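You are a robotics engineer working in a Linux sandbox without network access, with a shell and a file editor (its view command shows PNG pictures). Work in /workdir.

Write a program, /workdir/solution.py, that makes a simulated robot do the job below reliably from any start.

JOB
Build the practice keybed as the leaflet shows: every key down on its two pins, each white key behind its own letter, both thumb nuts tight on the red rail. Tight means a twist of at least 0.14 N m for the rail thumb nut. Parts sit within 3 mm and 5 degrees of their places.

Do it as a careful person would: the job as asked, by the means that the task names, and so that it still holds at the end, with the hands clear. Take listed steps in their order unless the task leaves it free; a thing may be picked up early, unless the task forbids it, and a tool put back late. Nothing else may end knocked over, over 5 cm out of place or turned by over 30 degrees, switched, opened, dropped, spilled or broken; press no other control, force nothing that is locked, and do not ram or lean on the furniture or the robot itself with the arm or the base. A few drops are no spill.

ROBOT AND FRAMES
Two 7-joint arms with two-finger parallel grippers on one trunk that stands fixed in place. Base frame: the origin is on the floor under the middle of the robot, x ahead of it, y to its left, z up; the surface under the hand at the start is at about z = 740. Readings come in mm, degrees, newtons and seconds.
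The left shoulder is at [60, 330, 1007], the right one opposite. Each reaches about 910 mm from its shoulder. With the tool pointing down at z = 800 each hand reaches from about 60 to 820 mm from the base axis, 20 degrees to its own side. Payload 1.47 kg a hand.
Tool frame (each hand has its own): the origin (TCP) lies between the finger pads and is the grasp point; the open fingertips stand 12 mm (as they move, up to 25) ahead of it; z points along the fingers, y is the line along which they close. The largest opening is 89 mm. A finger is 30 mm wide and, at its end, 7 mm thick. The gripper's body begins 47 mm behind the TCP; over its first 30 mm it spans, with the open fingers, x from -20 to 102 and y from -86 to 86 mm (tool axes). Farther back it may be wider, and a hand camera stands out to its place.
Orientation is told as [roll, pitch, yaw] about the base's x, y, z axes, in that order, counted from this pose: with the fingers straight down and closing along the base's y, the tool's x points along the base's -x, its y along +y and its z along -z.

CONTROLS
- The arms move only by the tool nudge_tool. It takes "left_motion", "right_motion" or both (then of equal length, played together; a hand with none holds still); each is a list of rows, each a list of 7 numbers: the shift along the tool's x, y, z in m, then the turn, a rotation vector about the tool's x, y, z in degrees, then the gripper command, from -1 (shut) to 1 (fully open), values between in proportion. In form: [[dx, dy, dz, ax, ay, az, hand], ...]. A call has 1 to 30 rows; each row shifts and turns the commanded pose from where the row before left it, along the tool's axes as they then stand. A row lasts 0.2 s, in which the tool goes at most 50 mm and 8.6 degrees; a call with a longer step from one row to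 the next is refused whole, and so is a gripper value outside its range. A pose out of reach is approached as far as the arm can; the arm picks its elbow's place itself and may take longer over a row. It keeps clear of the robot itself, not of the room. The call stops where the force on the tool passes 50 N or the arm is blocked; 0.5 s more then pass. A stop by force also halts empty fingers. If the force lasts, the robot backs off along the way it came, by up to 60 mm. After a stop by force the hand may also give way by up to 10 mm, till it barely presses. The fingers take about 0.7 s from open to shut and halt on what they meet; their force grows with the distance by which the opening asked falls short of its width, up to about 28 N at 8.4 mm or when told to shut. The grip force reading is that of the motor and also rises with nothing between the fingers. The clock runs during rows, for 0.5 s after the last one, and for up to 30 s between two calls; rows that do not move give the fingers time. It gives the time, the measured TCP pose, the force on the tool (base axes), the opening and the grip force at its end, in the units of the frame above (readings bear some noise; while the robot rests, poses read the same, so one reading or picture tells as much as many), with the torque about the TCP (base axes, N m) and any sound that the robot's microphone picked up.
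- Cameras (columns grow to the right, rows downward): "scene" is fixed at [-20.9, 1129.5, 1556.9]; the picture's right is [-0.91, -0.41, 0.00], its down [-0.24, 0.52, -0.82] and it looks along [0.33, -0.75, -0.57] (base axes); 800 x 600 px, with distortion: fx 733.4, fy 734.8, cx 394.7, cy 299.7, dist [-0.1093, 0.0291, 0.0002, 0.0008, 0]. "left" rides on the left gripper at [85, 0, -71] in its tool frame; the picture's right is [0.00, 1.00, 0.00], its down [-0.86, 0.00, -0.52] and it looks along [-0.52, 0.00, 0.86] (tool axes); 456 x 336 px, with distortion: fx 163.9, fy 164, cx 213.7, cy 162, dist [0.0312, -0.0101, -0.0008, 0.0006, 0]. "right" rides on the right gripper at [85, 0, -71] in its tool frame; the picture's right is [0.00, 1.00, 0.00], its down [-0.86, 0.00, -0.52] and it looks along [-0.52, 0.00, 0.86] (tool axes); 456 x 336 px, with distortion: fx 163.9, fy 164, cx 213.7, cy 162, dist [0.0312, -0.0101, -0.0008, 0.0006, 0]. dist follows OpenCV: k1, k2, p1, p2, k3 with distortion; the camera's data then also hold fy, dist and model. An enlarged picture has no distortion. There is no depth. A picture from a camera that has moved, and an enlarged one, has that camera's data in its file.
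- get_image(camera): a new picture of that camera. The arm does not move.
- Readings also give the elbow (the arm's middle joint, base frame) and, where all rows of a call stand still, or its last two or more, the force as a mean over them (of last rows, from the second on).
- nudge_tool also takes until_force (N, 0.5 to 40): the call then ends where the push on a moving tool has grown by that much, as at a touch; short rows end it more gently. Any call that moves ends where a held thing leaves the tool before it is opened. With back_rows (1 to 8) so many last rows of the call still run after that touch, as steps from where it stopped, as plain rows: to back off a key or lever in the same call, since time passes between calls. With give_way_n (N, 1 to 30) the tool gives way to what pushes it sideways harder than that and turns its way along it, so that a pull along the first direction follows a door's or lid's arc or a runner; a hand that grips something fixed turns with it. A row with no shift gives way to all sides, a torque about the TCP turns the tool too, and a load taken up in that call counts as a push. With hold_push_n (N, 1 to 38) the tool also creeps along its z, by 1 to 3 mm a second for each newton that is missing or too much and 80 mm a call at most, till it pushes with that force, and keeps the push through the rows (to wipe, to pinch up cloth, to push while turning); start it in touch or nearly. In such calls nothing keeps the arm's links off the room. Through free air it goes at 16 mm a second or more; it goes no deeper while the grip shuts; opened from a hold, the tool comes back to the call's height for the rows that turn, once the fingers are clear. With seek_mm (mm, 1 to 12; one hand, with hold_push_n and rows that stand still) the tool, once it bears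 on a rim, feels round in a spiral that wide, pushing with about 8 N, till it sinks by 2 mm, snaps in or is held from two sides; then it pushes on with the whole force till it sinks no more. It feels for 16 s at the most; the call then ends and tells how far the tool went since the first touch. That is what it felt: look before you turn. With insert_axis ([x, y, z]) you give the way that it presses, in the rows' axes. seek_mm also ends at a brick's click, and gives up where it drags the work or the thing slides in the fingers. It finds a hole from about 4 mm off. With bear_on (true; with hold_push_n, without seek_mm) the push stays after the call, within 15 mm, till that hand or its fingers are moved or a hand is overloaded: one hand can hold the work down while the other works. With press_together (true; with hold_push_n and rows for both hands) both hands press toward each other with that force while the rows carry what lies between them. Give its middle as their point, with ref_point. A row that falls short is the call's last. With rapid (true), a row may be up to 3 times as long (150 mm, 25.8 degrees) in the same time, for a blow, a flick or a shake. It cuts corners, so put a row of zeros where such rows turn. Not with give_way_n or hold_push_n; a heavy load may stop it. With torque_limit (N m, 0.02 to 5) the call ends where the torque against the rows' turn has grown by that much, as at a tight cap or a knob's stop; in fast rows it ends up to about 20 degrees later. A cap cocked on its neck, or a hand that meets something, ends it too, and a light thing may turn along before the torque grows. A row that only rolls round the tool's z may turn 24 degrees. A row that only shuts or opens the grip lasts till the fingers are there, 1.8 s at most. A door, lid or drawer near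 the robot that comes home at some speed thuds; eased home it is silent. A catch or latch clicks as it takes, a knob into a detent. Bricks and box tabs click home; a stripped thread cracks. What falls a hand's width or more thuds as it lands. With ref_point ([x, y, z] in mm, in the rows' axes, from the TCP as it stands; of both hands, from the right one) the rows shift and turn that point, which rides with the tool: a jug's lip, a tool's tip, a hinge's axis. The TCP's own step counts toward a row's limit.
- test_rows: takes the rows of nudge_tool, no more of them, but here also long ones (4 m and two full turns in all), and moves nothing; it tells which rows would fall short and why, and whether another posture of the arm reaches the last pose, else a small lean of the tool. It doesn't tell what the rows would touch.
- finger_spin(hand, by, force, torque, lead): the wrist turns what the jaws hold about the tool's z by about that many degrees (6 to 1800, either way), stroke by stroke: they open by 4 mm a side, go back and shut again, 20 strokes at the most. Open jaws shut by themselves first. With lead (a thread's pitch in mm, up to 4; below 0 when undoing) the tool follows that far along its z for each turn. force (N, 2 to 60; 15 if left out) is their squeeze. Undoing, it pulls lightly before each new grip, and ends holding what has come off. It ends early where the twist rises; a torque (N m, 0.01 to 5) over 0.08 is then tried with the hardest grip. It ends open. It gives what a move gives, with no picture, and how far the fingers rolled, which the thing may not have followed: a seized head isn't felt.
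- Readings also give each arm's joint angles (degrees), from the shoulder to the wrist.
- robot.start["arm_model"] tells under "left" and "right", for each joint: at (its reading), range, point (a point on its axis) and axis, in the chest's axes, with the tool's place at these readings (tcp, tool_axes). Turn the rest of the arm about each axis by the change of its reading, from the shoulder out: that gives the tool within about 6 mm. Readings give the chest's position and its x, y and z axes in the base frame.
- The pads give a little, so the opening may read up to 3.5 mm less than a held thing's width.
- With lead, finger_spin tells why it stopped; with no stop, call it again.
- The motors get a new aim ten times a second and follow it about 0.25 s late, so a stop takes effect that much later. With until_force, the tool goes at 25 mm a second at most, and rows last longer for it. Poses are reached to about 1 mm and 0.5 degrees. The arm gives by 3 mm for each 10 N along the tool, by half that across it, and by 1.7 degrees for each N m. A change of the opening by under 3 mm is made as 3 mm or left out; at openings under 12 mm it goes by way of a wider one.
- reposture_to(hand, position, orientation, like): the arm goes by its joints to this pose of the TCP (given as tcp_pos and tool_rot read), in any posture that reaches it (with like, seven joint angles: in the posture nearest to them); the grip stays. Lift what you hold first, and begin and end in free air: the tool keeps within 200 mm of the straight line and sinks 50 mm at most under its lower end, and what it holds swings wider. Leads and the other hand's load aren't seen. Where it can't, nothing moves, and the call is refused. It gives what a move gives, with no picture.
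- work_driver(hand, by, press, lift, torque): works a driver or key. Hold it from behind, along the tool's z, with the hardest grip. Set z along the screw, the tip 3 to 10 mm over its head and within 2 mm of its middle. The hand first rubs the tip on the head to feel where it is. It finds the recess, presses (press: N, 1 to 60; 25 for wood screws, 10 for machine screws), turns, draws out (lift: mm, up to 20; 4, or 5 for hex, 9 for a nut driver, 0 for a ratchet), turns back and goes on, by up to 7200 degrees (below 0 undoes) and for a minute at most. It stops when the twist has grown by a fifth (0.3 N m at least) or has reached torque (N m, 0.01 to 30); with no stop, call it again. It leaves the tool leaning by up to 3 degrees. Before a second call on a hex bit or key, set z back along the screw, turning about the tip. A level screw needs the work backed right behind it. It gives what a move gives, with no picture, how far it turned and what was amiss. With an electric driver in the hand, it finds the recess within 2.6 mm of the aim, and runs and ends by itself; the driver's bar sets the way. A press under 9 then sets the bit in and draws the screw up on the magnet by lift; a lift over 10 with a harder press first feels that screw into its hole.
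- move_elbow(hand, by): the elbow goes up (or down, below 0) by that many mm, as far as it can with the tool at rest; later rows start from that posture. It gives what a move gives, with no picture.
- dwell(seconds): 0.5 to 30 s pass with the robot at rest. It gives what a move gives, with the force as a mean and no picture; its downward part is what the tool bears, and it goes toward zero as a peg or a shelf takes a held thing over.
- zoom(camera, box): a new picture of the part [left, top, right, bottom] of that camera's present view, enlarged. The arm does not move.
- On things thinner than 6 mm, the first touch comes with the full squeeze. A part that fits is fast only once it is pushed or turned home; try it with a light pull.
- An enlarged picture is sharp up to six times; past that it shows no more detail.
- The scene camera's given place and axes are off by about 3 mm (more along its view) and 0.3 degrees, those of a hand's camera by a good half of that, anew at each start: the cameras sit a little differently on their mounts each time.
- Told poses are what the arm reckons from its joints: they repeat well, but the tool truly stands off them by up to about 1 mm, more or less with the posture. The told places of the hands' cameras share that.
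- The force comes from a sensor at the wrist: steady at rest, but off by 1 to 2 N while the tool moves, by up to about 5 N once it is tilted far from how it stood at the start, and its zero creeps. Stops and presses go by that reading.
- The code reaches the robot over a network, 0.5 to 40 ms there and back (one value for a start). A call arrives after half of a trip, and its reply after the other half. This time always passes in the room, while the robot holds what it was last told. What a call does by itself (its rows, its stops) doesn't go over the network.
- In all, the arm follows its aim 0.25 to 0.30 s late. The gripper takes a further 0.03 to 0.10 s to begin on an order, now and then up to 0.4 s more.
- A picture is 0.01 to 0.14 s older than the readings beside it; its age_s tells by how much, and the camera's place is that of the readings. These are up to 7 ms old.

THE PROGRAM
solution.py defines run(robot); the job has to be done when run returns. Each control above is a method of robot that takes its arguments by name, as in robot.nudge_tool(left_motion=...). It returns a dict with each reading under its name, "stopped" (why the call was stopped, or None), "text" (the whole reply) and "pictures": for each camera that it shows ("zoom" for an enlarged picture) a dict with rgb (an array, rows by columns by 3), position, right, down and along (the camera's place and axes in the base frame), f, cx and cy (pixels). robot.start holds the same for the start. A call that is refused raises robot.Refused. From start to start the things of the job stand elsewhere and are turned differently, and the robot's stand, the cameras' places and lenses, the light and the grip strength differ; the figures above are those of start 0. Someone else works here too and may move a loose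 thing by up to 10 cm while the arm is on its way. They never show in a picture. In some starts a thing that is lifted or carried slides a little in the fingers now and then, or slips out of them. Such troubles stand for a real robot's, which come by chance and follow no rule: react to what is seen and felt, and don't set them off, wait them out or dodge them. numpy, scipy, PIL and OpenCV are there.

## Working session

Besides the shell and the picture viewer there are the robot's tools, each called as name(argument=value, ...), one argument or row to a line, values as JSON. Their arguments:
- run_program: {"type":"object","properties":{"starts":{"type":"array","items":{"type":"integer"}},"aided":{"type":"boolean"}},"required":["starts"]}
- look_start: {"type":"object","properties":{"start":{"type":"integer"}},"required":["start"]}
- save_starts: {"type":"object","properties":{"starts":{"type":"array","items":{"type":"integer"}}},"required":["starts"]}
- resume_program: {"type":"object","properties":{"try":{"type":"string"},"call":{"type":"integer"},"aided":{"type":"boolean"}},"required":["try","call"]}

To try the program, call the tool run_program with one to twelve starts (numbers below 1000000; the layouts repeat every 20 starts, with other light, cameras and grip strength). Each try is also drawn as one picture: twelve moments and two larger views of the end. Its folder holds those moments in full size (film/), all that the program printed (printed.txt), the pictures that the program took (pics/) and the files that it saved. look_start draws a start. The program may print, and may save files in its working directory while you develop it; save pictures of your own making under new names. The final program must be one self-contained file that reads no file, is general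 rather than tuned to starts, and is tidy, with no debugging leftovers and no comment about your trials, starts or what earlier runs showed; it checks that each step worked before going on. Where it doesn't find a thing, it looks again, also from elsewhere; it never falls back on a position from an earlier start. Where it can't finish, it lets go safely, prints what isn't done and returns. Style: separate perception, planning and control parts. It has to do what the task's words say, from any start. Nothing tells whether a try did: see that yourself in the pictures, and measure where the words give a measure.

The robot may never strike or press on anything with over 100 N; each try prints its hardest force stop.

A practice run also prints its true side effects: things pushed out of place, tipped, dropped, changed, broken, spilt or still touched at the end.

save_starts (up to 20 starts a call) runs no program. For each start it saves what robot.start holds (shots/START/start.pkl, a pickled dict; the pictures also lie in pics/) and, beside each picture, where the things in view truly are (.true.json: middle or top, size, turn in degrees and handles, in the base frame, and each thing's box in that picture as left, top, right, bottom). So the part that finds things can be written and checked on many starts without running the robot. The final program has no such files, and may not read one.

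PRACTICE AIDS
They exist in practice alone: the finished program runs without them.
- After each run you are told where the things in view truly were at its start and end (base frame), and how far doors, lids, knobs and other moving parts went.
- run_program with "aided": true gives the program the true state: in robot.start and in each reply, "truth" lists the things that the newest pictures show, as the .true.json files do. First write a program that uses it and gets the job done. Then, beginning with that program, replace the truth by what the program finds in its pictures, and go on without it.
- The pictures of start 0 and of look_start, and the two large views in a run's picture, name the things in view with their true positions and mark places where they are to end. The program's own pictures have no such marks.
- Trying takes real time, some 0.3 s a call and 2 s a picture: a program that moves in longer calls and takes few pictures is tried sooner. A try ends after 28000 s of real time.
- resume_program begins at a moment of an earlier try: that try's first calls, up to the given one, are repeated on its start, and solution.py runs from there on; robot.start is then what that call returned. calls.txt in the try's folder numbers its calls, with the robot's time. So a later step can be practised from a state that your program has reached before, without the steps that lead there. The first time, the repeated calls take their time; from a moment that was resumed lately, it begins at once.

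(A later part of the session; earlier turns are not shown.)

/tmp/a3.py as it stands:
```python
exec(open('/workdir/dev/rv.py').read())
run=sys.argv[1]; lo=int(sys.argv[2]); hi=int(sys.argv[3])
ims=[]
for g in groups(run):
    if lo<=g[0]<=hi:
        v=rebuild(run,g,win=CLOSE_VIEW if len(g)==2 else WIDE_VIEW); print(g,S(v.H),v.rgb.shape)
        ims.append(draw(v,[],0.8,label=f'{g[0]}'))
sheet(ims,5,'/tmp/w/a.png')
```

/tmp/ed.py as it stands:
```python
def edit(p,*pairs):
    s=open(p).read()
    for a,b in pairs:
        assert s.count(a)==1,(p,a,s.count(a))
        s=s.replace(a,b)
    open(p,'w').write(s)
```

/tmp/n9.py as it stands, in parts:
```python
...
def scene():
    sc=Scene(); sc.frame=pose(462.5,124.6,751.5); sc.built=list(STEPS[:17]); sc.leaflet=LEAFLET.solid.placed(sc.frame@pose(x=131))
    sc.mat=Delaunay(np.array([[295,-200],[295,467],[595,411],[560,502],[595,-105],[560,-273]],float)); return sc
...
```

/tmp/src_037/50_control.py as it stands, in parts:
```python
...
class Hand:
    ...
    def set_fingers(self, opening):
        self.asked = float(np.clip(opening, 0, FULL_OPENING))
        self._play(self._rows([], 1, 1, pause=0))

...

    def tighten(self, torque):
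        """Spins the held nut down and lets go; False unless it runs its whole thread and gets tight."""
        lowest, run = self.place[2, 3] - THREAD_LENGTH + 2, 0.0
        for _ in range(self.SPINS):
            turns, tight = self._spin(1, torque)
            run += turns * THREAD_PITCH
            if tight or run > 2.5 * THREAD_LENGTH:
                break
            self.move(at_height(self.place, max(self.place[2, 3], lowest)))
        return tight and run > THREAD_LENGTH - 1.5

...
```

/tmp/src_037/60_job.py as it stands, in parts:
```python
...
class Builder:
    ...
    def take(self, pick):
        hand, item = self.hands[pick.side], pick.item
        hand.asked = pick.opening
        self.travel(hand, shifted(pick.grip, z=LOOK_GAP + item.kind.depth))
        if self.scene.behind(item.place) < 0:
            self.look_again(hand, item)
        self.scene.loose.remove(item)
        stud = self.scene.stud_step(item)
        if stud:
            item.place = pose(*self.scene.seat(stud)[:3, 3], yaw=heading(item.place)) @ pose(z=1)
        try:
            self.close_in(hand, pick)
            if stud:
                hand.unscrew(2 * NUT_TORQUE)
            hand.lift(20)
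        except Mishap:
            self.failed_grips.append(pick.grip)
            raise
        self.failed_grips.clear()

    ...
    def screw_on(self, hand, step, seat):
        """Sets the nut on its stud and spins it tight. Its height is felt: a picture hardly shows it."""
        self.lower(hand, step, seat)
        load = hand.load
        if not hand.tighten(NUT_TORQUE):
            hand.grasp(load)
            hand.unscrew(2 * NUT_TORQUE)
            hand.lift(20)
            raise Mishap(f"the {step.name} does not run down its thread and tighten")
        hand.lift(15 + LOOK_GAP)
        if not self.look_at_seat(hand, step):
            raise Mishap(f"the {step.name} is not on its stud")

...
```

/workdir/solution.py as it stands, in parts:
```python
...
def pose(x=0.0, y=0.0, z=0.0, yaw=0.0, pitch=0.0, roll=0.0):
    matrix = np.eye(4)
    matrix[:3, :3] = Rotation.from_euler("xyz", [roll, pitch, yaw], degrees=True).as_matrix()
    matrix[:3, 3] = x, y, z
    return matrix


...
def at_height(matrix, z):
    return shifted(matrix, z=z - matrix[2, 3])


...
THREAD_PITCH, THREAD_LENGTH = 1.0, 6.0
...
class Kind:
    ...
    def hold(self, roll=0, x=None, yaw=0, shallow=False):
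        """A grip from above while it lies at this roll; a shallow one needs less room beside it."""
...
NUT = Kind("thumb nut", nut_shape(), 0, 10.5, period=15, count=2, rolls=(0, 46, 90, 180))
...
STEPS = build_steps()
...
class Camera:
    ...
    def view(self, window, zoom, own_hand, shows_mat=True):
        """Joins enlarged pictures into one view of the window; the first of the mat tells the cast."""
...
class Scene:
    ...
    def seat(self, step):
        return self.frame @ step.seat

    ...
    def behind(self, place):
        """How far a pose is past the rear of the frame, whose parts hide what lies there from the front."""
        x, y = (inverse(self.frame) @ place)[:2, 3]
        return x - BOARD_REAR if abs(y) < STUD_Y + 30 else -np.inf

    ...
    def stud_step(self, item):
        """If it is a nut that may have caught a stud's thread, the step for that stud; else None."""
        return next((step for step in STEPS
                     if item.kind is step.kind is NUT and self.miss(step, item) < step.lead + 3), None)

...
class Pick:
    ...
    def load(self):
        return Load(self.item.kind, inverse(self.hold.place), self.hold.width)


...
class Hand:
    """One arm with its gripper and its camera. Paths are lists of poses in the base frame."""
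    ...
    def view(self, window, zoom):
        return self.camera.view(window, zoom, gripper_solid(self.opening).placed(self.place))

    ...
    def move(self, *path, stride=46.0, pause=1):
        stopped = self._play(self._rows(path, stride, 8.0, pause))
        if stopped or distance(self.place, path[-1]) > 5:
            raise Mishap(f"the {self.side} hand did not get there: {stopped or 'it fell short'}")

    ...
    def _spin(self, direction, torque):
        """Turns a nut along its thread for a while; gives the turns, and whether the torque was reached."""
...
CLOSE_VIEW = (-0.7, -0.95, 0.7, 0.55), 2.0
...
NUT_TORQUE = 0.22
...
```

View /tmp/w/a.png

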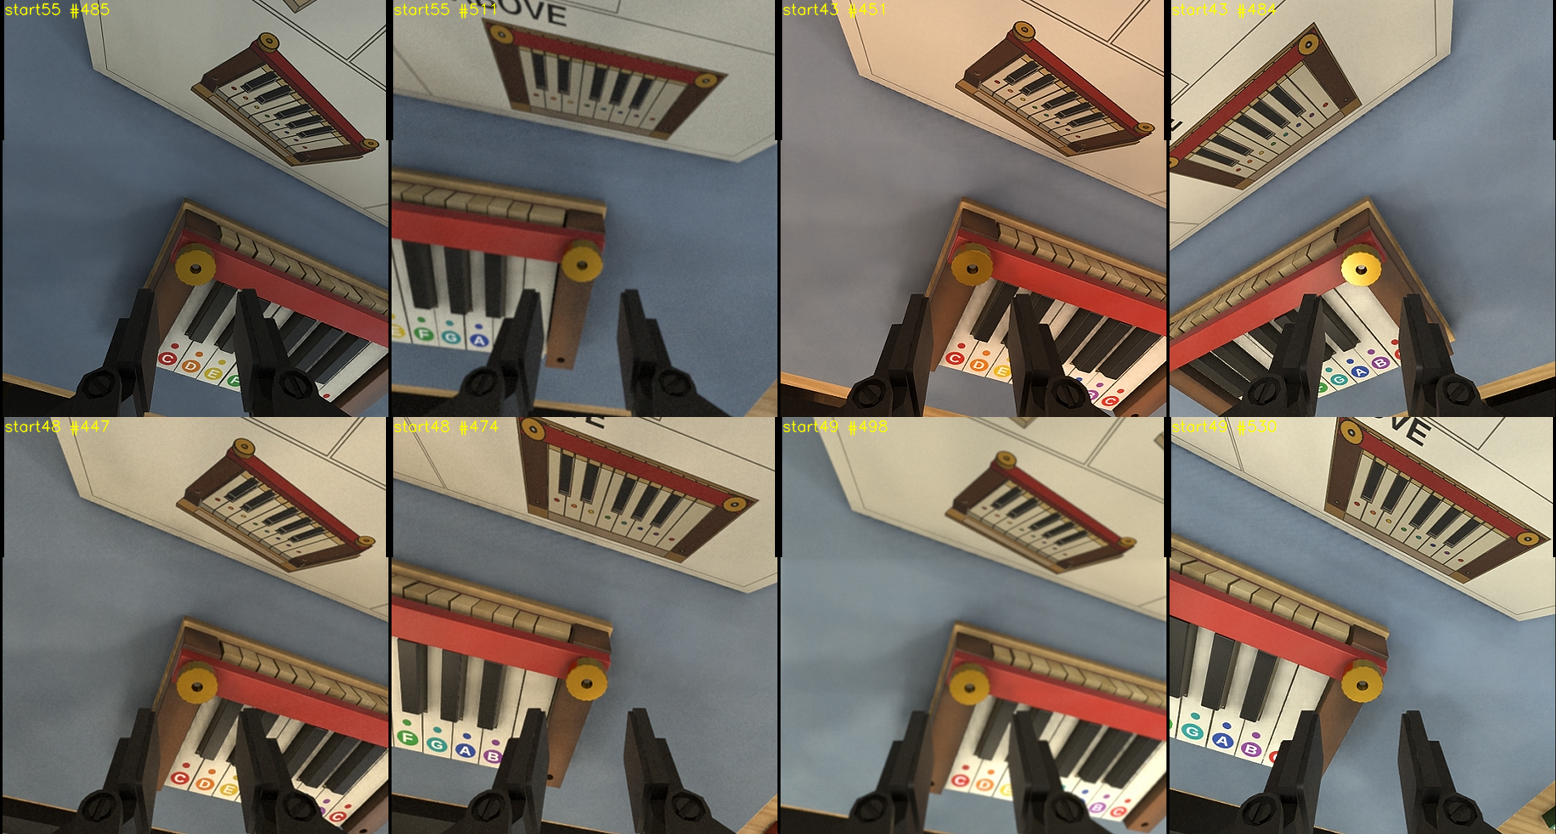

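run_program(
  starts=[50,52,57,58],
)

```text
start 50: the program ran to its end; ended at 903 s after 491 calls; force stops 0; side effects: none; picture: runs/038_start50/film.png
truly, at the start (base frame, mm): key frame middle [440.0, 177.0, 788.0], turned -87.0 degrees; low c piano key middle [360.0, 405.0, 761.0], turned -94.0 degrees; d piano key middle [360.0, -167.0, 761.0], turned -89.0 degrees; e piano key middle [360.0, 1.0, 761.0], turned -93.0 degrees; f piano key middle [533.0, -55.0, 761.0], turned -86.0 degrees; g piano key middle [360.0, 349.0, 761.0], turned -90.0 degrees; a piano key middle [533.0, 405.0, 761.0], turned -94.0 degrees; b piano key middle [360.0, 517.0, 761.0], turned -89.0 degrees; high c piano key middle [360.0, -111.0, 761.0], turned -91.0 degrees; sharp piano key middle [533.0, 349.0, 766.0], turned -89.0 degrees; sharp piano key middle [360.0, 461.0, 766.0], turned -88.0 degrees; sharp piano key middle [533.0, 461.0, 766.0], turned -91.0 degrees; sharp piano key middle [360.0, -55.0, 766.0], turned -90.0 degrees; sharp piano key middle [533.0, 1.0, 766.0], turned -89.0 degrees; cheek block middle [503.0, 571.0, 767.0], turned -134.0 degrees; cheek block middle [582.0, -193.0, 769.0], turned -61.0 degrees
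truly, at the end (base frame, mm): key frame middle [441.0, 177.0, 788.0], turned -87.0 degrees; low c piano key middle [446.0, 260.0, 785.0], turned -87.0 degrees; d piano key middle [448.0, 237.0, 785.0], turned -87.0 degrees; e piano key middle [449.0, 213.0, 785.0], turned -87.0 degrees; f piano key middle [450.0, 190.0, 785.0], turned -87.0 degrees; g piano key middle [451.0, 166.0, 785.0], turned -87.0 degrees; a piano key middle [453.0, 143.0, 785.0], turned -87.0 degrees; b piano key middle [454.0, 119.0, 785.0], turned -87.0 degrees; high c piano key middle [456.0, 96.0, 785.0], turned -87.0 degrees; sharp piano key middle [470.0, 252.0, 790.0], turned -87.0 degrees; sharp piano key middle [477.0, 155.0, 790.0], turned -87.0 degrees; sharp piano key middle [477.0, 129.0, 790.0], turned -87.0 degrees; sharp piano key middle [475.0, 182.0, 790.0], turned -87.0 degrees; sharp piano key middle [473.0, 224.0, 790.0], turned -87.0 degrees; cheek block middle [445.0, 287.0, 786.0], turned 93.0 degrees; cheek block middle [457.0, 69.0, 786.0], turned -87.0 degrees
D key: the D key is no longer where it was
The keybed is built.

start 52: the program ran to its end; ended at 1412 s after 626 calls; force stops 0; side effects: none; picture: runs/038_start52/film.png
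truly, at the start (base frame, mm): key frame middle [463.0, 125.0, 788.0], turned -90.0 degrees; low c piano key middle [360.0, 355.0, 761.0], turned -94.0 degrees; d piano key middle [332.0, -202.0, 761.0], turned 93.0 degrees; e piano key middle [360.0, -49.0, 761.0], turned -93.0 degrees; f piano key middle [533.0, -105.0, 761.0], turned -86.0 degrees; g piano key middle [360.0, 299.0, 761.0], turned -90.0 degrees; a piano key middle [533.0, 355.0, 761.0], turned -94.0 degrees; b piano key middle [360.0, 467.0, 761.0], turned -89.0 degrees; high c piano key middle [360.0, -161.0, 761.0], turned -91.0 degrees; sharp piano key middle [533.0, 299.0, 766.0], turned -89.0 degrees; sharp piano key middle [360.0, 411.0, 766.0], turned -88.0 degrees; sharp piano key middle [533.0, 411.0, 766.0], turned -91.0 degrees; sharp piano key middle [360.0, -105.0, 766.0], turned -90.0 degrees; sharp piano key middle [533.0, -49.0, 766.0], turned -89.0 degrees; cheek block middle [528.0, 502.0, 769.0], turned 10.0 degrees; cheek block middle [568.0, -273.0, 766.0], turned 52.0 degrees
truly, at the end (base frame, mm): key frame middle [464.0, 126.0, 788.0], turned -89.0 degrees; low c piano key middle [472.0, 208.0, 785.0], turned -89.0 degrees; d piano key middle [473.0, 185.0, 785.0], turned -89.0 degrees; e piano key middle [473.0, 161.0, 785.0], turned -89.0 degrees; f piano key middle [473.0, 138.0, 785.0], turned -89.0 degrees; g piano key middle [474.0, 114.0, 785.0], turned -89.0 degrees; a piano key middle [475.0, 91.0, 785.0], turned -89.0 degrees; b piano key middle [475.0, 68.0, 785.0], turned -89.0 degrees; high c piano key middle [475.0, 44.0, 785.0], turned -89.0 degrees; sharp piano key middle [497.0, 199.0, 790.0], turned -89.0 degrees; sharp piano key middle [498.0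, 130.0, 790.0], turned -89.0 degrees; sharp piano key middle [499.0, 103.0, 790.0], turned -89.0 degrees; sharp piano key middle [499.0, 76.0, 790.0], turned -89.0 degrees; sharp piano key middle [497.0, 171.0, 790.0], turned -89.0 degrees; cheek block middle [472.0, 235.0, 786.0], turned -89.0 degrees; cheek block middle [475.0, 17.0, 786.0], turned 91.0 degrees
A sharp: no hand gets at the sharp
rail: the part slipped out of the fingers
The keybed is built.

start 57: the program ran to its end; ended at 837 s after 493 calls; force stops 0; side effects: none; picture: runs/038_start57/film.png
truly, at the start (base frame, mm): key frame middle [513.0, 125.0, 788.0], turned -90.0 degrees; low c piano key middle [410.0, 355.0, 761.0], turned -94.0 degrees; d piano key middle [410.0, -217.0, 761.0], turned -89.0 degrees; e piano key middle [410.0, -49.0, 761.0], turned -93.0 degrees; f piano key middle [583.0, -105.0, 761.0], turned -86.0 degrees; g piano key middle [410.0, 299.0, 761.0], turned -90.0 degrees; a piano key middle [583.0, 355.0, 761.0], turned -94.0 degrees; b piano key middle [410.0, 467.0, 761.0], turned -89.0 degrees; high c piano key middle [410.0, -161.0, 761.0], turned -91.0 degrees; sharp piano key middle [583.0, 299.0, 766.0], turned -89.0 degrees; sharp piano key middle [410.0, 411.0, 766.0], turned -88.0 degrees; sharp piano key middle [583.0, 411.0, 766.0], turned -91.0 degrees; sharp piano key middle [410.0, -105.0, 766.0], turned -90.0 degrees; sharp piano key middle [583.0, -49.0, 766.0], turned -89.0 degrees; cheek block middle [663.0, 500.0, 770.0], turned 53.0 degrees; cheek block middle [554.0, -253.0, 769.0], turned -134.0 degrees
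truly, at the end (base frame, mm): key frame middle [513.0, 125.0, 788.0], turned -90.0 degrees; low c piano key middle [523.0, 207.0, 785.0], turned -90.0 degrees; d piano key middle [524.0, 184.0, 785.0], turned -90.0 degrees; e piano key middle [524.0, 161.0, 785.0], turned -90.0 degrees; f piano key middle [524.0, 137.0, 785.0], turned -90.0 degrees; g piano key middle [523.0, 113.0, 785.0], turned -90.0 degrees; a piano key middle [523.0, 90.0, 785.0], turned -90.0 degrees; b piano key middle [523.0, 67.0, 785.0], turned -90.0 degrees; high c piano key middle [524.0, 43.0, 785.0], turned -90.0 degrees; sharp piano key middle [548.0, 198.0, 790.0], turned -90.0 degrees; sharp piano key middle [548.0, 75.0, 790.0], turned -90.0 degrees; sharp piano key middle [548.0, 170.0, 790.0], turned -90.0 degrees; sharp piano key middle [548.0, 128.0, 790.0], turned -90.0 degrees; sharp piano key middle [548.0, 101.0, 790.0], turned -90.0 degrees; cheek block middle [523.0, 234.0, 786.0], turned -90.0 degrees; cheek block middle [524.0, 17.0, 786.0], turned -90.0 degrees
The keybed is built.

start 58: the program ran to its end; ended at 748 s after 623 calls; force stops 0; side effects: none; picture: runs/038_start58/film.png
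truly, at the start (base frame, mm): key frame middle [463.0, 125.0, 788.0], turned -90.0 degrees; low c piano key middle [360.0, 355.0, 761.0], turned -94.0 degrees; d piano key middle [360.0, -217.0, 761.0], turned -89.0 degrees; e piano key middle [329.0, -55.0, 761.0], turned 88.0 degrees; f piano key middle [533.0, -105.0, 761.0], turned -86.0 degrees; g piano key middle [360.0, 299.0, 761.0], turned -90.0 degrees; a piano key middle [533.0, 355.0, 761.0], turned -94.0 degrees; b piano key middle [360.0, 467.0, 761.0], turned -89.0 degrees; high c piano key middle [360.0, -161.0, 761.0], turned -91.0 degrees; sharp piano key middle [533.0, 299.0, 766.0], turned -89.0 degrees; sharp piano key middle [360.0, 411.0, 766.0], turned -88.0 degrees; sharp piano key middle [533.0, 411.0, 766.0], turned -91.0 degrees; sharp piano key middle [360.0, -105.0, 766.0], turned -90.0 degrees; sharp piano key middle [533.0, -49.0, 766.0], turned -89.0 degrees; cheek block middle [521.0, 519.0, 767.0], turned 52.0 degrees; cheek block middle [533.0, -217.0, 769.0], turned -90.0 degrees
truly, at the end (base frame, mm): key frame middle [464.0, 127.0, 788.0], turned -89.0 degrees; low c piano key middle [473.0, 209.0, 785.0], turned -89.0 degrees; d piano key middle [473.0, 185.0, 785.0], turned -89.0 degrees; e piano key middle [473.0, 162.0, 785.0], turned -89.0 degrees; f piano key middle [474.0, 138.0, 785.0], turned -89.0 degrees; g piano key middle [474.0, 115.0, 785.0], turned -90.0 degrees; a piano key middle [474.0, 91.0, 785.0], turned -89.0 degrees; b piano key middle [475.0, 68.0, 785.0], turned -89.0 degrees; high c piano key middle [475.0, 45.0, 785.0], turned -89.0 degrees; sharp piano key middle [497.0, 200.0, 790.0], turned -89.0 degrees; sharp piano key middle [498.0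, 77.0, 790.0], turned -89.0 degrees; sharp piano key middle [498.0, 130.0, 790.0], turned -89.0 degrees; sharp piano key middle [498.0, 103.0, 790.0], turned -89.0 degrees; sharp piano key middle [496.0, 172.0, 790.0], turned -89.0 degrees; cheek block middle [474.0, 18.0, 786.0], turned -89.0 degrees; cheek block middle [473.0, 235.0, 786.0], turned -90.0 degrees
F key: the fingers met something at the F key
left thumb nut: the fingers did not close on the thumb nut
left thumb nut: the thumb nut does not lie as was thought
left thumb nut: the thumb nut does not lie as was thought
left thumb nut: the thumb nut does not lie as was thought
left thumb nut: the thumb nut does not lie as was thought
left thumb nut: the thumb nut does not lie as was thought
left thumb nut: the thumb nut does not lie as was thought
left thumb nut: the thumb nut does not lie as was thought
left thumb nut: the thumb nut does not lie as was thought
left thumb nut: the thumb nut does not lie as was thought
left thumb nut: the thumb nut does not lie as was thought
left thumb nut: the thumb nut does not lie as was thought
left thumb nut: the thumb nut does not lie as was thought
left thumb nut: the thumb nut does not lie as was thought
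left thumb nut: the thumb nut does not lie as was thought
left thumb nut: the thumb nut does not lie as was thought
Stopped: the left thumb nut could not be fitted
Not done: left thumb nut, right thumb nut
```

```bash
cd /workdir && awk '$1>=425 && $1<=480 {printf "%s:%s:%s ", $1,$2,$4}' runs/038_start58/calls.txt; echo; python3 /tmp/a3.py 038_start58 436 490
```

```text
425:465.3:test_rows 426:467.9:nudge_tool 427:467.9:zoom 428:467.9:zoom 429:469.9:nudge_tool 430:469.9:zoom 431:469.9:zoom 432:473.8:nudge_tool 433:475.0:nudge_tool 434:476.5:nudge_tool 435:476.5:zoom 436:476.6:zoom 437:478.6:test_rows 438:478.6:test_rows 439:482.1:nudge_tool 440:482.2:zoom 441:482.2:zoom 442:484.0:nudge_tool 443:485.9:nudge_tool 444:487.2:nudge_tool 445:488.8:nudge_tool 446:488.9:test_rows 447:492.2:nudge_tool 448:492.2:zoom 449:492.3:zoom 450:494.2:nudge_tool 451:494.2:zoom 452:494.2:zoom 453:496.6:nudge_tool 454:559.8:finger_spin 455:560.5:nudge_tool 456:630.6:finger_spin 457:631.4:nudge_tool 458:633.4:finger_spin 459:634.2:nudge_tool 460:636.2:finger_spin 461:637.0:nudge_tool 462:639.0:finger_spin 463:639.7:nudge_tool 464:641.8:finger_spin 465:642.5:nudge_tool 466:644.5:finger_spin 467:645.3:nudge_tool 468:647.3:finger_spin 469:648.1:nudge_tool 470:650.1:finger_spin 471:650.9:nudge_tool 472:652.9:finger_spin 473:653.6:nudge_tool 474:655.7:finger_spin 475:656.4:nudge_tool 476:658.5:finger_spin 477:659.2:nudge_tool 478:661.2:finger_spin 479:662.0:nudge_tool 480:664.0:finger_spin 
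[440, 441] (502.0 -160.3 824.2 | -0.1 0.1 2.9) (491, 458, 3)
[448, 449] (533.9 235.9 862.9 | 0.3 0.3 -0.2) (491, 458, 3)
[451, 452] (532.9 233.6 858.3 | 0.5 -0.1 -0.6) (491, 458, 3)
[490, 491] (532.1 234.5 892.7 | 0.0 -0.0 0.0) (491, 458, 3)
```

View /tmp/w/a.png

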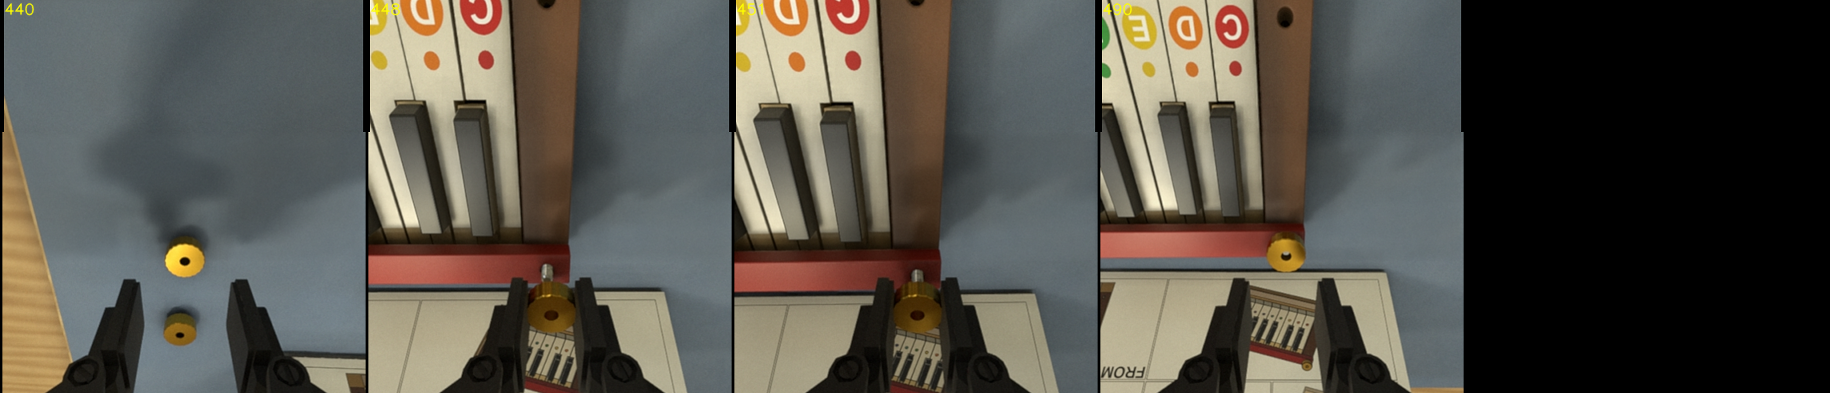

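```bash
cd /workdir && awk '$1>=480 && $1<=512 {printf "%s:%s:%s ", $1,$2,$4}' runs/038_start58/calls.txt; echo; ls runs/038_start58/film; for d in runs/037_* runs/038_start5[027] runs/036_start{56,59,60}; do echo -n "$d: "; awk '{if($4=="finger_spin") printf "%.1f ", $2-t; t=$2}' $d/calls.txt; echo; done; grep -h "finger_spin" runs/03[1-5]*/log.txt | sed 's/.*finger_spin//' | sed 's/[0-9.]\+/N/g' | sort | uniq -c | cut -c1-330; grep -h -A3 "probe left" runs/032*/log.txt | grep -B1 -A2 "finger_spin" | grep "probe\|spin" | cut -c1-150 | head -24
```

```text
480:664.0:finger_spin 481:664.8:nudge_tool 482:666.8:finger_spin 483:667.6:nudge_tool 484:669.6:finger_spin 485:670.4:nudge_tool 486:671.1:nudge_tool 487:672.2:nudge_tool 488:672.3:test_rows 489:678.9:nudge_tool 490:678.9:zoom 491:678.9:zoom 492:680.0:test_rows 493:680.1:test_rows 494:681.2:nudge_tool 495:681.2:zoom 496:681.3:zoom 497:682.2:test_rows 498:683.3:nudge_tool 499:683.3:zoom 500:683.4:zoom 501:684.5:test_rows 502:684.6:test_rows 503:685.7:nudge_tool 504:685.7:zoom 505:685.8:zoom 506:686.6:test_rows 507:687.8:nudge_tool 508:687.8:zoom 509:687.9:zoom 510:689.0:test_rows 511:689.1:test_rows 512:690.3:nudge_tool 
00_0s.png
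01_43s.png
02_72s.png
03_101s.png
04_127s.png
05_161s.png
06_214s.png
07_265s.png
08_331s.png
09_412s.png
10_631s.png
11_748s.png
runs/037_start43: 68.5 68.0 21.6 62.7 59.3 21.6 
runs/037_start48: 63.5 76.3 62.3 76.2 
runs/037_start49: 58.9 69.1 33.3 63.5 59.8 23.8 
runs/037_start55: 67.9 68.5 21.7 61.4 83.8 
runs/038_start50: 65.6 68.5 20.3 66.4 62.5 62.8 33.2 
runs/038_start52: 68.3 69.0 19.6 60.5 76.2 
runs/038_start57: 68.5 59.0 31.2 62.4 76.4 
runs/036_start56: 68.9 59.4 33.4 62.4 68.3 31.7 
runs/036_start59: 69.1 77.6 62.4 77.8 
runs/036_start60: 62.7 76.0 62.9 77.5 
     12  ['fingers rolled: N', 'strokes: N', 'stopped: the twist at the wrist rose to the torque asked for']
     18  ['fingers rolled: N', 'strokes: N']
      6 ': (N, N)}
1225.9  probe left 1.8 (489.6 280.3 849.3 | 0.1 -0.2 -0.7) [0.3, 0.1, 0.3] #995
1294.2   #996 finger_spin ['fingers rolled: 1060.0', 'strokes: 7']
1363.5   #998 finger_spin ['fingers rolled: 1080.0', 'strokes: 7']
1385.9   #1000 finger_spin ['fingers rolled: 44.0', 'strokes: 2', 'stopped: the twist at the wrist rose to the torque asked for']
1401.8  probe left 0.0 (520.1 -114.9 780.0 | 0.0 -0.3 -0.1) [-0.7, 1.2, -0.5] #1011
1411.4  probe left 1.6 (489.1 63.8 849.0 | -0.0 0.1 -0.9) [-0.7, 1.0, -0.7] #1021
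1473.1   #1022 finger_spin ['fingers rolled: 1160.0', 'strokes: 7']
1550.5   #1024 finger_spin ['fingers rolled: 1017.0', 'strokes: 8', 'stopped: the twist at the wrist rose to the torque asked for']
 654.7  probe left 0.0 (557.7 230.5 848.6 | 0.0 -0.4 -2.2) [-0.5, 1.6, 0.8] #520
 722.2   #521 finger_spin ['fingers rolled: 1060.0', 'strokes: 7']
 790.9   #523 finger_spin ['fingers rolled: 1090.0', 'strokes: 7']
 812.6   #525 finger_spin ['fingers rolled: 33.0', 'strokes: 3', 'stopped: the twist at the wrist rose to the torque asked for']
 827.6  probe left 0.0 (578.4 -165.3 779.5 | 0.1 0.1 5.8) [-0.3, -0.5, -0.2] #536
 840.4  probe left 1.3 (550.4 13.4 848.5 | -0.1 0.4 -2.1) [0.2, -0.5, 0.1] #549
 901.7   #550 finger_spin ['fingers rolled: 1170.0', 'strokes: 7']
 977.3   #552 finger_spin ['fingers rolled: 1018.0', 'strokes: 8', 'stopped: the twist at the wrist rose to the torque asked for']
 509.5  probe left 2.6 (552.2 234.8 849.8 | 0.3 -0.1 -1.2) [0.1, 0.1, 0.3] #457
 568.8   #458 finger_spin ['fingers rolled: 890.0', 'strokes: 6']
 639.2   #460 finger_spin ['fingers rolled: 1080.0', 'strokes: 7']
 674.5   #462 finger_spin ['fingers rolled: 219.0', 'strokes: 4', 'stopped: the twist at the wrist rose to the torque asked for']
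 690.4  probe left 0.0 (574.4 -160.6 781.2 | 0.1 0.4 0.0) [0.2, -0.2, -0.4] #473
 709.9  probe left 6.1 (546.2 19.1 852.0 | -0.2 -1.2 -1.4) [0.0, 0.1, 0.1] #494
 772.9   #495 finger_spin ['fingers rolled: 1170.0', 'strokes: 7']
 850.2   #497 finger_spin ['fingers rolled: 1016.0', 'strokes: 8', 'stopped: the twist at the wrist rose to the torque asked for']
```

View /workdir/runs/038_start58/film.png

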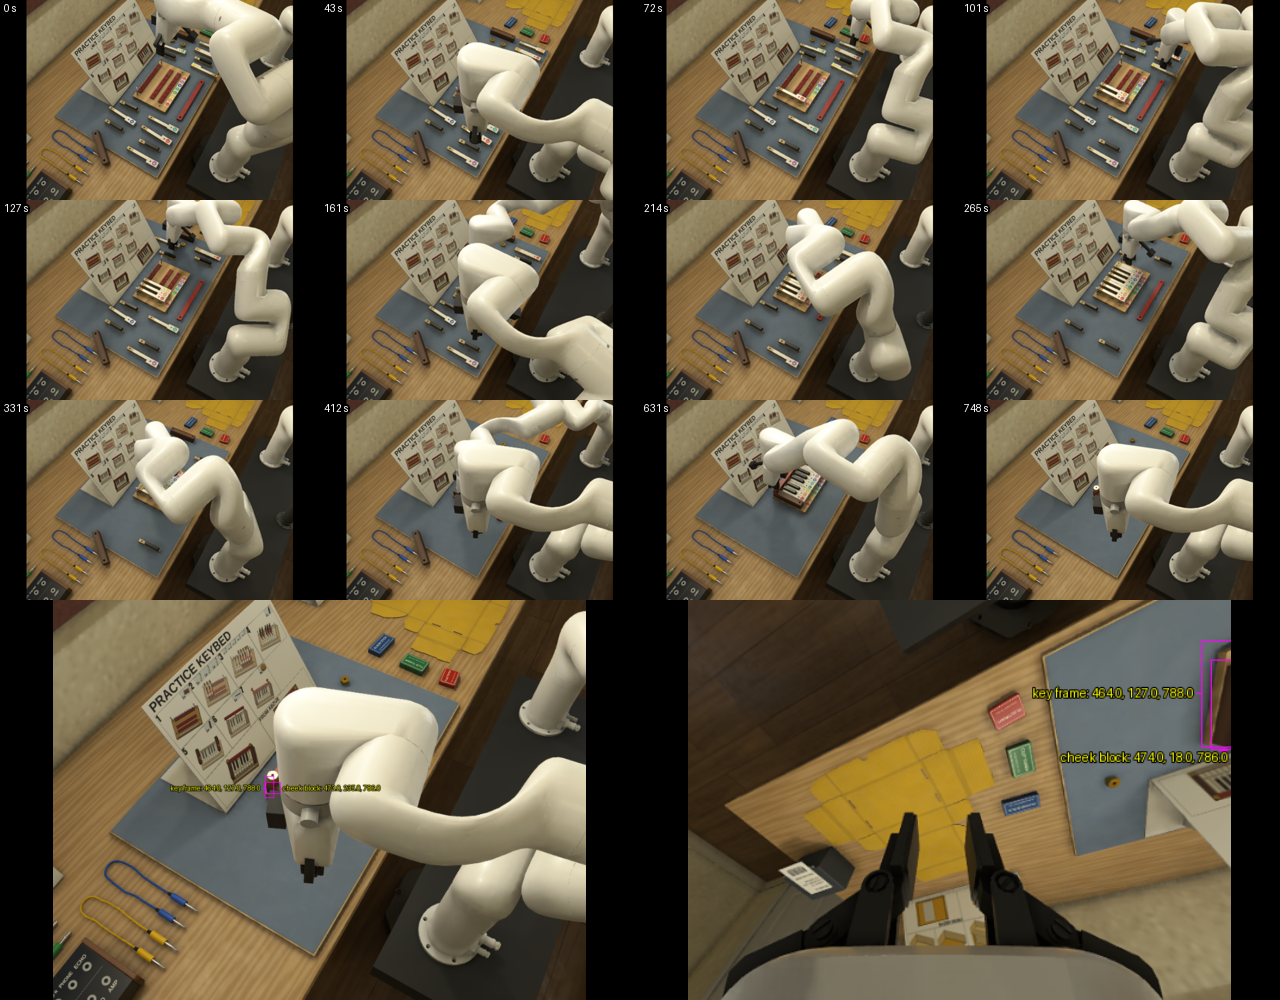

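```bash
cd /workdir && cp solution.py /tmp/solution_037.py && cat src/[1-6]*.py > solution.py && cat >> solution.py <<'E'

def run(robot):
    class R:
        start = robot.start; Refused = robot.Refused
        def __getattr__(s, n):
            def g(**k):
                r = getattr(robot, n)(**k)
                if n != 'zoom': print(n, r['time'], [r['right_' + x] for x in ('tcp_pos', 'tool_rot', 'gripper_width', 'contact_force')], r['right_joint angles'][6], [l for l in r['text'].split('\n') if not l.startswith(('left_', 'right_', 'time', 'chest'))], flush=True)
                return r
            return g
    print([robot.start['right_' + x] for x in ('tcp_pos', 'tool_rot', 'gripper_width', 'contact_force')])
    hand = Hand(R(), 'right'); hand.asked = 0
    z0 = hand.place[2, 3]; lowest = z0 - 4
    for i in range(3):
        turns, tight = hand._spin(1, NUT_TORQUE)
        hand.view(*CLOSE_VIEW)
        hand.move(at_height(hand.place, max(hand.place[2, 3], lowest)))
E
```

```text
(no output)
```

resume_program(
  try="038_start58",
  call=453,
)

```text
start 58: the program crashed; ended at 497 s after 1 calls; force stops 0; side effects: kb nut0 is still touched; picture: runs/039_start58/film.png
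truly, at the start (base frame, mm): key frame middle [463.0, 125.0, 788.0], turned -90.0 degrees; low c piano key middle [360.0, 355.0, 761.0], turned -94.0 degrees; d piano key middle [360.0, -217.0, 761.0], turned -89.0 degrees; e piano key middle [329.0, -55.0, 761.0], turned 88.0 degrees; f piano key middle [533.0, -105.0, 761.0], turned -86.0 degrees; g piano key middle [360.0, 299.0, 761.0], turned -90.0 degrees; a piano key middle [533.0, 355.0, 761.0], turned -94.0 degrees; b piano key middle [360.0, 467.0, 761.0], turned -89.0 degrees; high c piano key middle [360.0, -161.0, 761.0], turned -91.0 degrees; sharp piano key middle [533.0, 299.0, 766.0], turned -89.0 degrees; sharp piano key middle [360.0, 411.0, 766.0], turned -88.0 degrees; sharp piano key middle [533.0, 411.0, 766.0], turned -91.0 degrees; sharp piano key middle [360.0, -105.0, 766.0], turned -90.0 degrees; sharp piano key middle [533.0, -49.0, 766.0], turned -89.0 degrees; cheek block middle [521.0, 519.0, 767.0], turned 52.0 degrees; cheek block middle [533.0, -217.0, 769.0], turned -90.0 degrees
truly, at the end (base frame, mm): key frame middle [463.0, 125.0, 788.0], turned -90.0 degrees; low c piano key middle [473.0, 207.0, 785.0], turned -90.0 degrees; d piano key middle [473.0, 184.0, 785.0], turned -90.0 degrees; e piano key middle [473.0, 161.0, 785.0], turned -90.0 degrees; f piano key middle [473.0, 137.0, 785.0], turned -90.0 degrees; g piano key middle [473.0, 114.0, 785.0], turned -90.0 degrees; a piano key middle [473.0, 90.0, 785.0], turned -90.0 degrees; b piano key middle [474.0, 67.0, 785.0], turned -90.0 degrees; high c piano key middle [474.0, 43.0, 785.0], turned -90.0 degrees; sharp piano key middle [497.0, 198.0, 790.0], turned -90.0 degrees; sharp piano key middle [497.0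, 75.0, 790.0], turned -90.0 degrees; sharp piano key middle [498.0, 128.0, 790.0], turned -90.0 degrees; sharp piano key middle [497.0, 102.0, 790.0], turned -90.0 degrees; sharp piano key middle [496.0, 170.0, 790.0], turned -90.0 degrees; cheek block middle [473.0, 17.0, 786.0], turned -90.0 degrees; cheek block middle [473.0, 234.0, 786.0], turned -90.0 degrees
[[299.1, -450.2, 1078.6], [-0.1, 0.3, -24.9], 30.0, [0.2, 0.1, 0.2]]
Traceback (most recent call last):
  File "solution.py", line 1997, in run
    hand = Hand(R(), 'right'); hand.asked = 0
  File "solution.py", line 1444, in __init__
    self.robot, self.side, self.camera = robot, side, Camera(robot, side)
                                                      ~~~~~~^^^^^^^^^^^^^
  File "solution.py", line 553, in __init__
    lens = lens or robot.get_image(camera=side)["pictures"][side]
                   ~~~~~~~~~~~~~~~^^^^^^^^^^^^^
  File "solution.py", line 1993, in g
    if n != 'zoom': print(n, r['time'], [r['right_' + x] for x in ('tcp_pos', 'tool_rot', 'gripper_width', 'contact_force')], r['right_joint angles'][6], [l for l in r['text'].split('\n') if not l.startswith(('left_', 'right_', 'time', 'chest'))], flush=True)
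                             ~^^^^^^^^
KeyError: 'time'
```

```bash
cd /workdir && sed -i "/^def run(robot):\$/,\$ { s/'right_'/'left_'/g; s/r\['right_joint angles'\]/r['left_joint angles']/; s/Hand(R(), 'right')/Hand(R(), 'left')/; s/if n != 'zoom'/if n not in ('zoom', 'get_image')/ }" solution.py && tail -n 18 solution.py | cut -c1-200
```

```text
        print("Not done: " + ", ".join(undone) if undone else "The keybed is built.")

def run(robot):
    class R:
        start = robot.start; Refused = robot.Refused
        def __getattr__(s, n):
            def g(**k):
                r = getattr(robot, n)(**k)
                if n not in ('zoom', 'get_image'): print(n, r['time'], [r['left_' + x] for x in ('tcp_pos', 'tool_rot', 'gripper_width', 'contact_force')], r['left_joint angles'][6], [l for l in r['te
                return r
            return g
    print([robot.start['left_' + x] for x in ('tcp_pos', 'tool_rot', 'gripper_width', 'contact_force')])
    hand = Hand(R(), 'left'); hand.asked = 0
    z0 = hand.place[2, 3]; lowest = z0 - 4
    for i in range(3):
        turns, tight = hand._spin(1, NUT_TORQUE)
        hand.view(*CLOSE_VIEW)
        hand.move(at_height(hand.place, max(hand.place[2, 3], lowest)))
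```

resume_program(
  try="038_start58",
  call=453,
)

```text
start 58: the program ran to its end; ended at 674 s after 13 calls; force stops 0; side effects: none; picture: runs/040_start58/film.png
truly, at the start (base frame, mm): key frame middle [463.0, 125.0, 788.0], turned -90.0 degrees; low c piano key middle [360.0, 355.0, 761.0], turned -94.0 degrees; d piano key middle [360.0, -217.0, 761.0], turned -89.0 degrees; e piano key middle [329.0, -55.0, 761.0], turned 88.0 degrees; f piano key middle [533.0, -105.0, 761.0], turned -86.0 degrees; g piano key middle [360.0, 299.0, 761.0], turned -90.0 degrees; a piano key middle [533.0, 355.0, 761.0], turned -94.0 degrees; b piano key middle [360.0, 467.0, 761.0], turned -89.0 degrees; high c piano key middle [360.0, -161.0, 761.0], turned -91.0 degrees; sharp piano key middle [533.0, 299.0, 766.0], turned -89.0 degrees; sharp piano key middle [360.0, 411.0, 766.0], turned -88.0 degrees; sharp piano key middle [533.0, 411.0, 766.0], turned -91.0 degrees; sharp piano key middle [360.0, -105.0, 766.0], turned -90.0 degrees; sharp piano key middle [533.0, -49.0, 766.0], turned -89.0 degrees; cheek block middle [521.0, 519.0, 767.0], turned 52.0 degrees; cheek block middle [533.0, -217.0, 769.0], turned -90.0 degrees
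truly, at the end (base frame, mm): key frame middle [464.0, 127.0, 788.0], turned -89.0 degrees; low c piano key middle [473.0, 209.0, 785.0], turned -89.0 degrees; d piano key middle [473.0, 186.0, 785.0], turned -89.0 degrees; e piano key middle [474.0, 163.0, 785.0], turned -89.0 degrees; f piano key middle [474.0, 139.0, 785.0], turned -89.0 degrees; g piano key middle [475.0, 116.0, 785.0], turned -89.0 degrees; a piano key middle [474.0, 92.0, 785.0], turned -89.0 degrees; b piano key middle [475.0, 69.0, 785.0], turned -89.0 degrees; high c piano key middle [475.0, 45.0, 785.0], turned -89.0 degrees; sharp piano key middle [497.0, 200.0, 790.0], turned -89.0 degrees; sharp piano key middle [499.0, 77.0, 790.0], turned -89.0 degrees; sharp piano key middle [498.0, 131.0, 790.0], turned -89.0 degrees; sharp piano key middle [499.0, 104.0, 790.0], turned -89.0 degrees; sharp piano key middle [496.0, 172.0, 790.0], turned -89.0 degrees; cheek block middle [475.0, 19.0, 786.0], turned -89.0 degrees; cheek block middle [472.0, 236.0, 786.0], turned -89.0 degrees
_contact_force: [-0.1, 0.3, 0.3]', 'right_mean force: [-0.15, 0.41, 0.42]', 'right_wrist_torque: [-0.04, -0.02, 0.03]', 'right_gripper_width: 30.0', 'right_gripper_force: 0.1', 'right_joint angles: [34.6, -56.4, -34.1, 131.2, -28.2, 99.2, -145.8]', 'right_elbow: [-105.1, -478.9, 1205.1]', "left joints allow a turn about the tool's z of: [20.0, -340.0]"]
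finger_spin 624.8 [[531.1, 235.7, 852.1], [0.0, -0.3, 9.9], 34.6, [0.1, -0.3, 0.0]] -154.6 ['right_tcp_pos: [299.0, -450.3, 1078.6]', 'right_tool_rot: [-0.1, 0.2, -24.9]', 'right_contact_force: [-0.5, 0.7, 0.4]', 'right_mean force: [-0.35, 0.53, 0.4]', 'right_wrist_torque: [-0.09, -0.06, 0.03]', 'right_gripper_width: 30.0', 'right_gripper_force: 0.2', 'right_joint angles: [34.6, -56.4, -34.1, 131.2, -28.2, 99.2, -145.8]', 'right_elbow: [-105.1, -478.9, 1205.1]', 'fingers rolled: 900.0', 'strokes: 6']
nudge_tool 625.6 [[531.1, 235.7, 852.1], [0.0, -0.3, 9.9], 34.6, [0.2, -0.3, 0.1]] -154.6 ['right_tcp_pos: [299.0, -450.3, 1078.6]', 'right_tool_rot: [-0.1, 0.2, -24.9]', 'right_contact_force: [-0.3, 0.5, 0.5]', 'right_mean force: [-0.35, 0.55, 0.41]', 'right_wrist_torque: [-0.07, -0.05, 0.02]', 'right_gripper_width: 30.0', 'right_gripper_force: 0.0', 'right_joint angles: [34.6, -56.4, -34.1, 131.2, -28.2, 99.2, -145.8]', 'right_elbow: [-105.1, -478.9, 1205.1]', "left joints allow a turn about the tool's z of: [20.0, -340.0]"]
finger_spin 673.3 [[530.2, 236.8, 850.1], [-0.6, 0.4, -164.1], 34.6, [0.3, -0.3, 0.0]] 28.7 ['right_tcp_pos: [299.0, -450.3, 1078.6]', 'right_tool_rot: [-0.1, 0.2, -24.9]', 'right_contact_force: [-0.1, 0.3, 0.4]', 'right_mean force: [-0.11, 0.21, 0.29]', 'right_wrist_torque: [-0.03, -0.01, 0.02]', 'right_gripper_width: 30.0', 'right_gripper_force: 0.0', 'right_joint angles: [34.6, -56.4, -34.1, 131.2, -28.2, 99.2, -145.8]', 'right_elbow: [-105.1, -478.9, 1205.1]', 'fingers rolled: 401.0', 'strokes: 5', 'stopped: the twist at the wrist rose to the torque asked for']
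nudge_tool 674.1 [[530.2, 236.8, 850.1], [-0.6, 0.4, -164.1], 34.6, [0.2, -0.2, 0.2]] 28.7 ['right_tcp_pos: [299.0, -450.3, 1078.6]', 'right_tool_rot: [-0.1, 0.2, -24.9]', 'right_contact_force: [0.1, 0.4, 0.2]', 'right_mean force: [-0.09, 0.21, 0.28]', 'right_wrist_torque: [-0.05, 0.01, 0.02]', 'right_gripper_width: 30.0', 'right_gripper_force: 0.0', 'right_joint angles: [34.6, -56.4, -34.1, 131.2, -28.2, 99.2, -145.8]', 'right_elbow: [-105.1, -478.9, 1205.1]', "left joints allow a turn about the tool's z of: [210.0, -150.0]"]
```

```bash
cd /workdir; sed "s/\['right_tcp_pos.*1205.1\]'/ /" runs/040_start58/printed.txt | cut -c1-260; grep -h "probe left" runs/032*/log.txt runs/035*/log.txt | awk '$7>845 && $7<860 {print $4,$7}' | tr '\n' ';'; python3 /tmp/a3.py 040_start58 0 9999
```

```text
[[531.6, 233.7, 850.0], [0.5, 0.2, -0.5], 22.0, [0.1, 0.8, -4.4]]
finger_spin 559.3 [[531.3, 234.3, 854.8], [0.0, -0.6, 9.6], 34.6, [0.3, -0.4, 0.0]] -154.6  , 'fingers rolled: 890.0', 'strokes: 6']
nudge_tool 560.3 [[531.3, 234.2, 854.8], [0.0, -0.6, 9.6], 34.6, [0.3, -0.3, 0.0]] -154.6  , "left joints allow a turn about the tool's z of: [20.0, -340.0]"]
finger_spin 624.8 [[531.1, 235.7, 852.1], [0.0, -0.3, 9.9], 34.6, [0.1, -0.3, 0.0]] -154.6  , 'fingers rolled: 900.0', 'strokes: 6']
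nudge_tool 625.6 [[531.1, 235.7, 852.1], [0.0, -0.3, 9.9], 34.6, [0.2, -0.3, 0.1]] -154.6  , "left joints allow a turn about the tool's z of: [20.0, -340.0]"]
finger_spin 673.3 [[530.2, 236.8, 850.1], [-0.6, 0.4, -164.1], 34.6, [0.3, -0.3, 0.0]] 28.7  , 'fingers rolled: 401.0', 'strokes: 5', 'stopped: the twist at the wrist rose to the torque asked for']
nudge_tool 674.1 [[530.2, 236.8, 850.1], [-0.6, 0.4, -164.1], 34.6, [0.2, -0.2, 0.2]] 28.7  , "left joints allow a turn about the tool's z of: [210.0, -150.0]"]
1.8 849.3;1.6 849.0;16.9 846.3;0.0 848.6;1.3 848.5;5.3 852.5;5.2 852.2;2.6 849.8;8.3 854.1;8.8 854.9;6.1 852.0;21.3 851.2;0.0 848.1;0.0 847.1;1.5 848.7;0.0 848.5;4.3 852.0;3.0 851.0;0.0 848.3;4.6 851.5;1.8 848.9;2.1 850.7;0.0 848.7;5.8 852.7;5.4 852.4;2.4 849.4;Traceback (most recent call last):
  File "/tmp/a3.py", line 4, in <module>
    for g in groups(run):
             ~~~~~~^^^^^
  File "<string>", line 26, in groups
  File "<string>", line 7, in zooms
AssertionError: (164, 6)
```

View /tmp/w/a.png

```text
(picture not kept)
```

```bash
cd /workdir && python3 - <<'E'
import sys; sys.path.insert(0,'/tmp')
from ed import edit
edit('src/50_control.py',
('''    def tighten(self, torque):
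        """Spins the held nut down and lets go; False unless it runs its whole thread and gets tight."""
        lowest, run = self.place[2, 3] - THREAD_LENGTH + 2, 0.0
''','''    def tighten(self, torque, home):
        """Spins the held nut down and lets go; False unless it runs its whole thread and gets tight.

        The hand may creep up or down in a spin; home is its height for a grip on the seated nut.
        """
        width, run = self.load.width, 0.0
'''),
('''            self.move(at_height(self.place, max(self.place[2, 3], lowest)))
''','''            if self.opening < width + 4:
                self.set_fingers(width + 12)
            self.move(at_height(self.place, home + max(2.5, THREAD_LENGTH - run)))
'''))
edit('src/60_job.py',
('''        if not hand.tighten(NUT_TORQUE):
''','''        if not hand.tighten(NUT_TORQUE, (self.scene.seat(step) @ NUT.hold().place)[2, 3]):
'''),
('''        if self.scene.behind(item.place) < 0:
''','''        if self.scene.behind(item.place) < 0 and not self.scene.stud_step(item):
'''))
E
dev/mk.sh final; awk 'length>110' solution.py | wc -l; grep -c "development only\|class R:" solution.py; python3 -B -c "
from solution import *
print((pose(463,125,751)@STEPS[-1].seat@NUT.hold().place)[2,3])"; sed -n '/def tighten/,/return tight/p' solution.py; stat -c '%w %n' runs/032_*/solution.py; md5sum solution.py
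```

```text
0
0
842.5
    def tighten(self, torque, home):
        """Spins the held nut down and lets go; False unless it runs its whole thread and gets tight.

        The hand may creep up or down in a spin; home is its height for a grip on the seated nut.
        """
        width, run = self.load.width, 0.0
        for _ in range(self.SPINS):
            turns, tight = self._spin(1, torque)
            run += turns * THREAD_PITCH
            if tight or run > 2.5 * THREAD_LENGTH:
                break
            if self.opening < width + 4:
                self.set_fingers(width + 12)
            self.move(at_height(self.place, home + max(2.5, THREAD_LENGTH - run)))
        return tight and run > THREAD_LENGTH - 1.5
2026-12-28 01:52:20.809815371 +0000 runs/032_start44/solution.py
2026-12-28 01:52:47.429816289 +0000 runs/032_start45/solution.py
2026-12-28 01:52:19.905815340 +0000 runs/032_start46/solution.py
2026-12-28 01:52:48.705816333 +0000 runs/032_start47/solution.py
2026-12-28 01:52:21.793815405 +0000 runs/032_start61/solution.py
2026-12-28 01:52:21.817815406 +0000 runs/032_start62/solution.py
ff9cf43f3d0f00c1521a103abb18dfe4  solution.py
```

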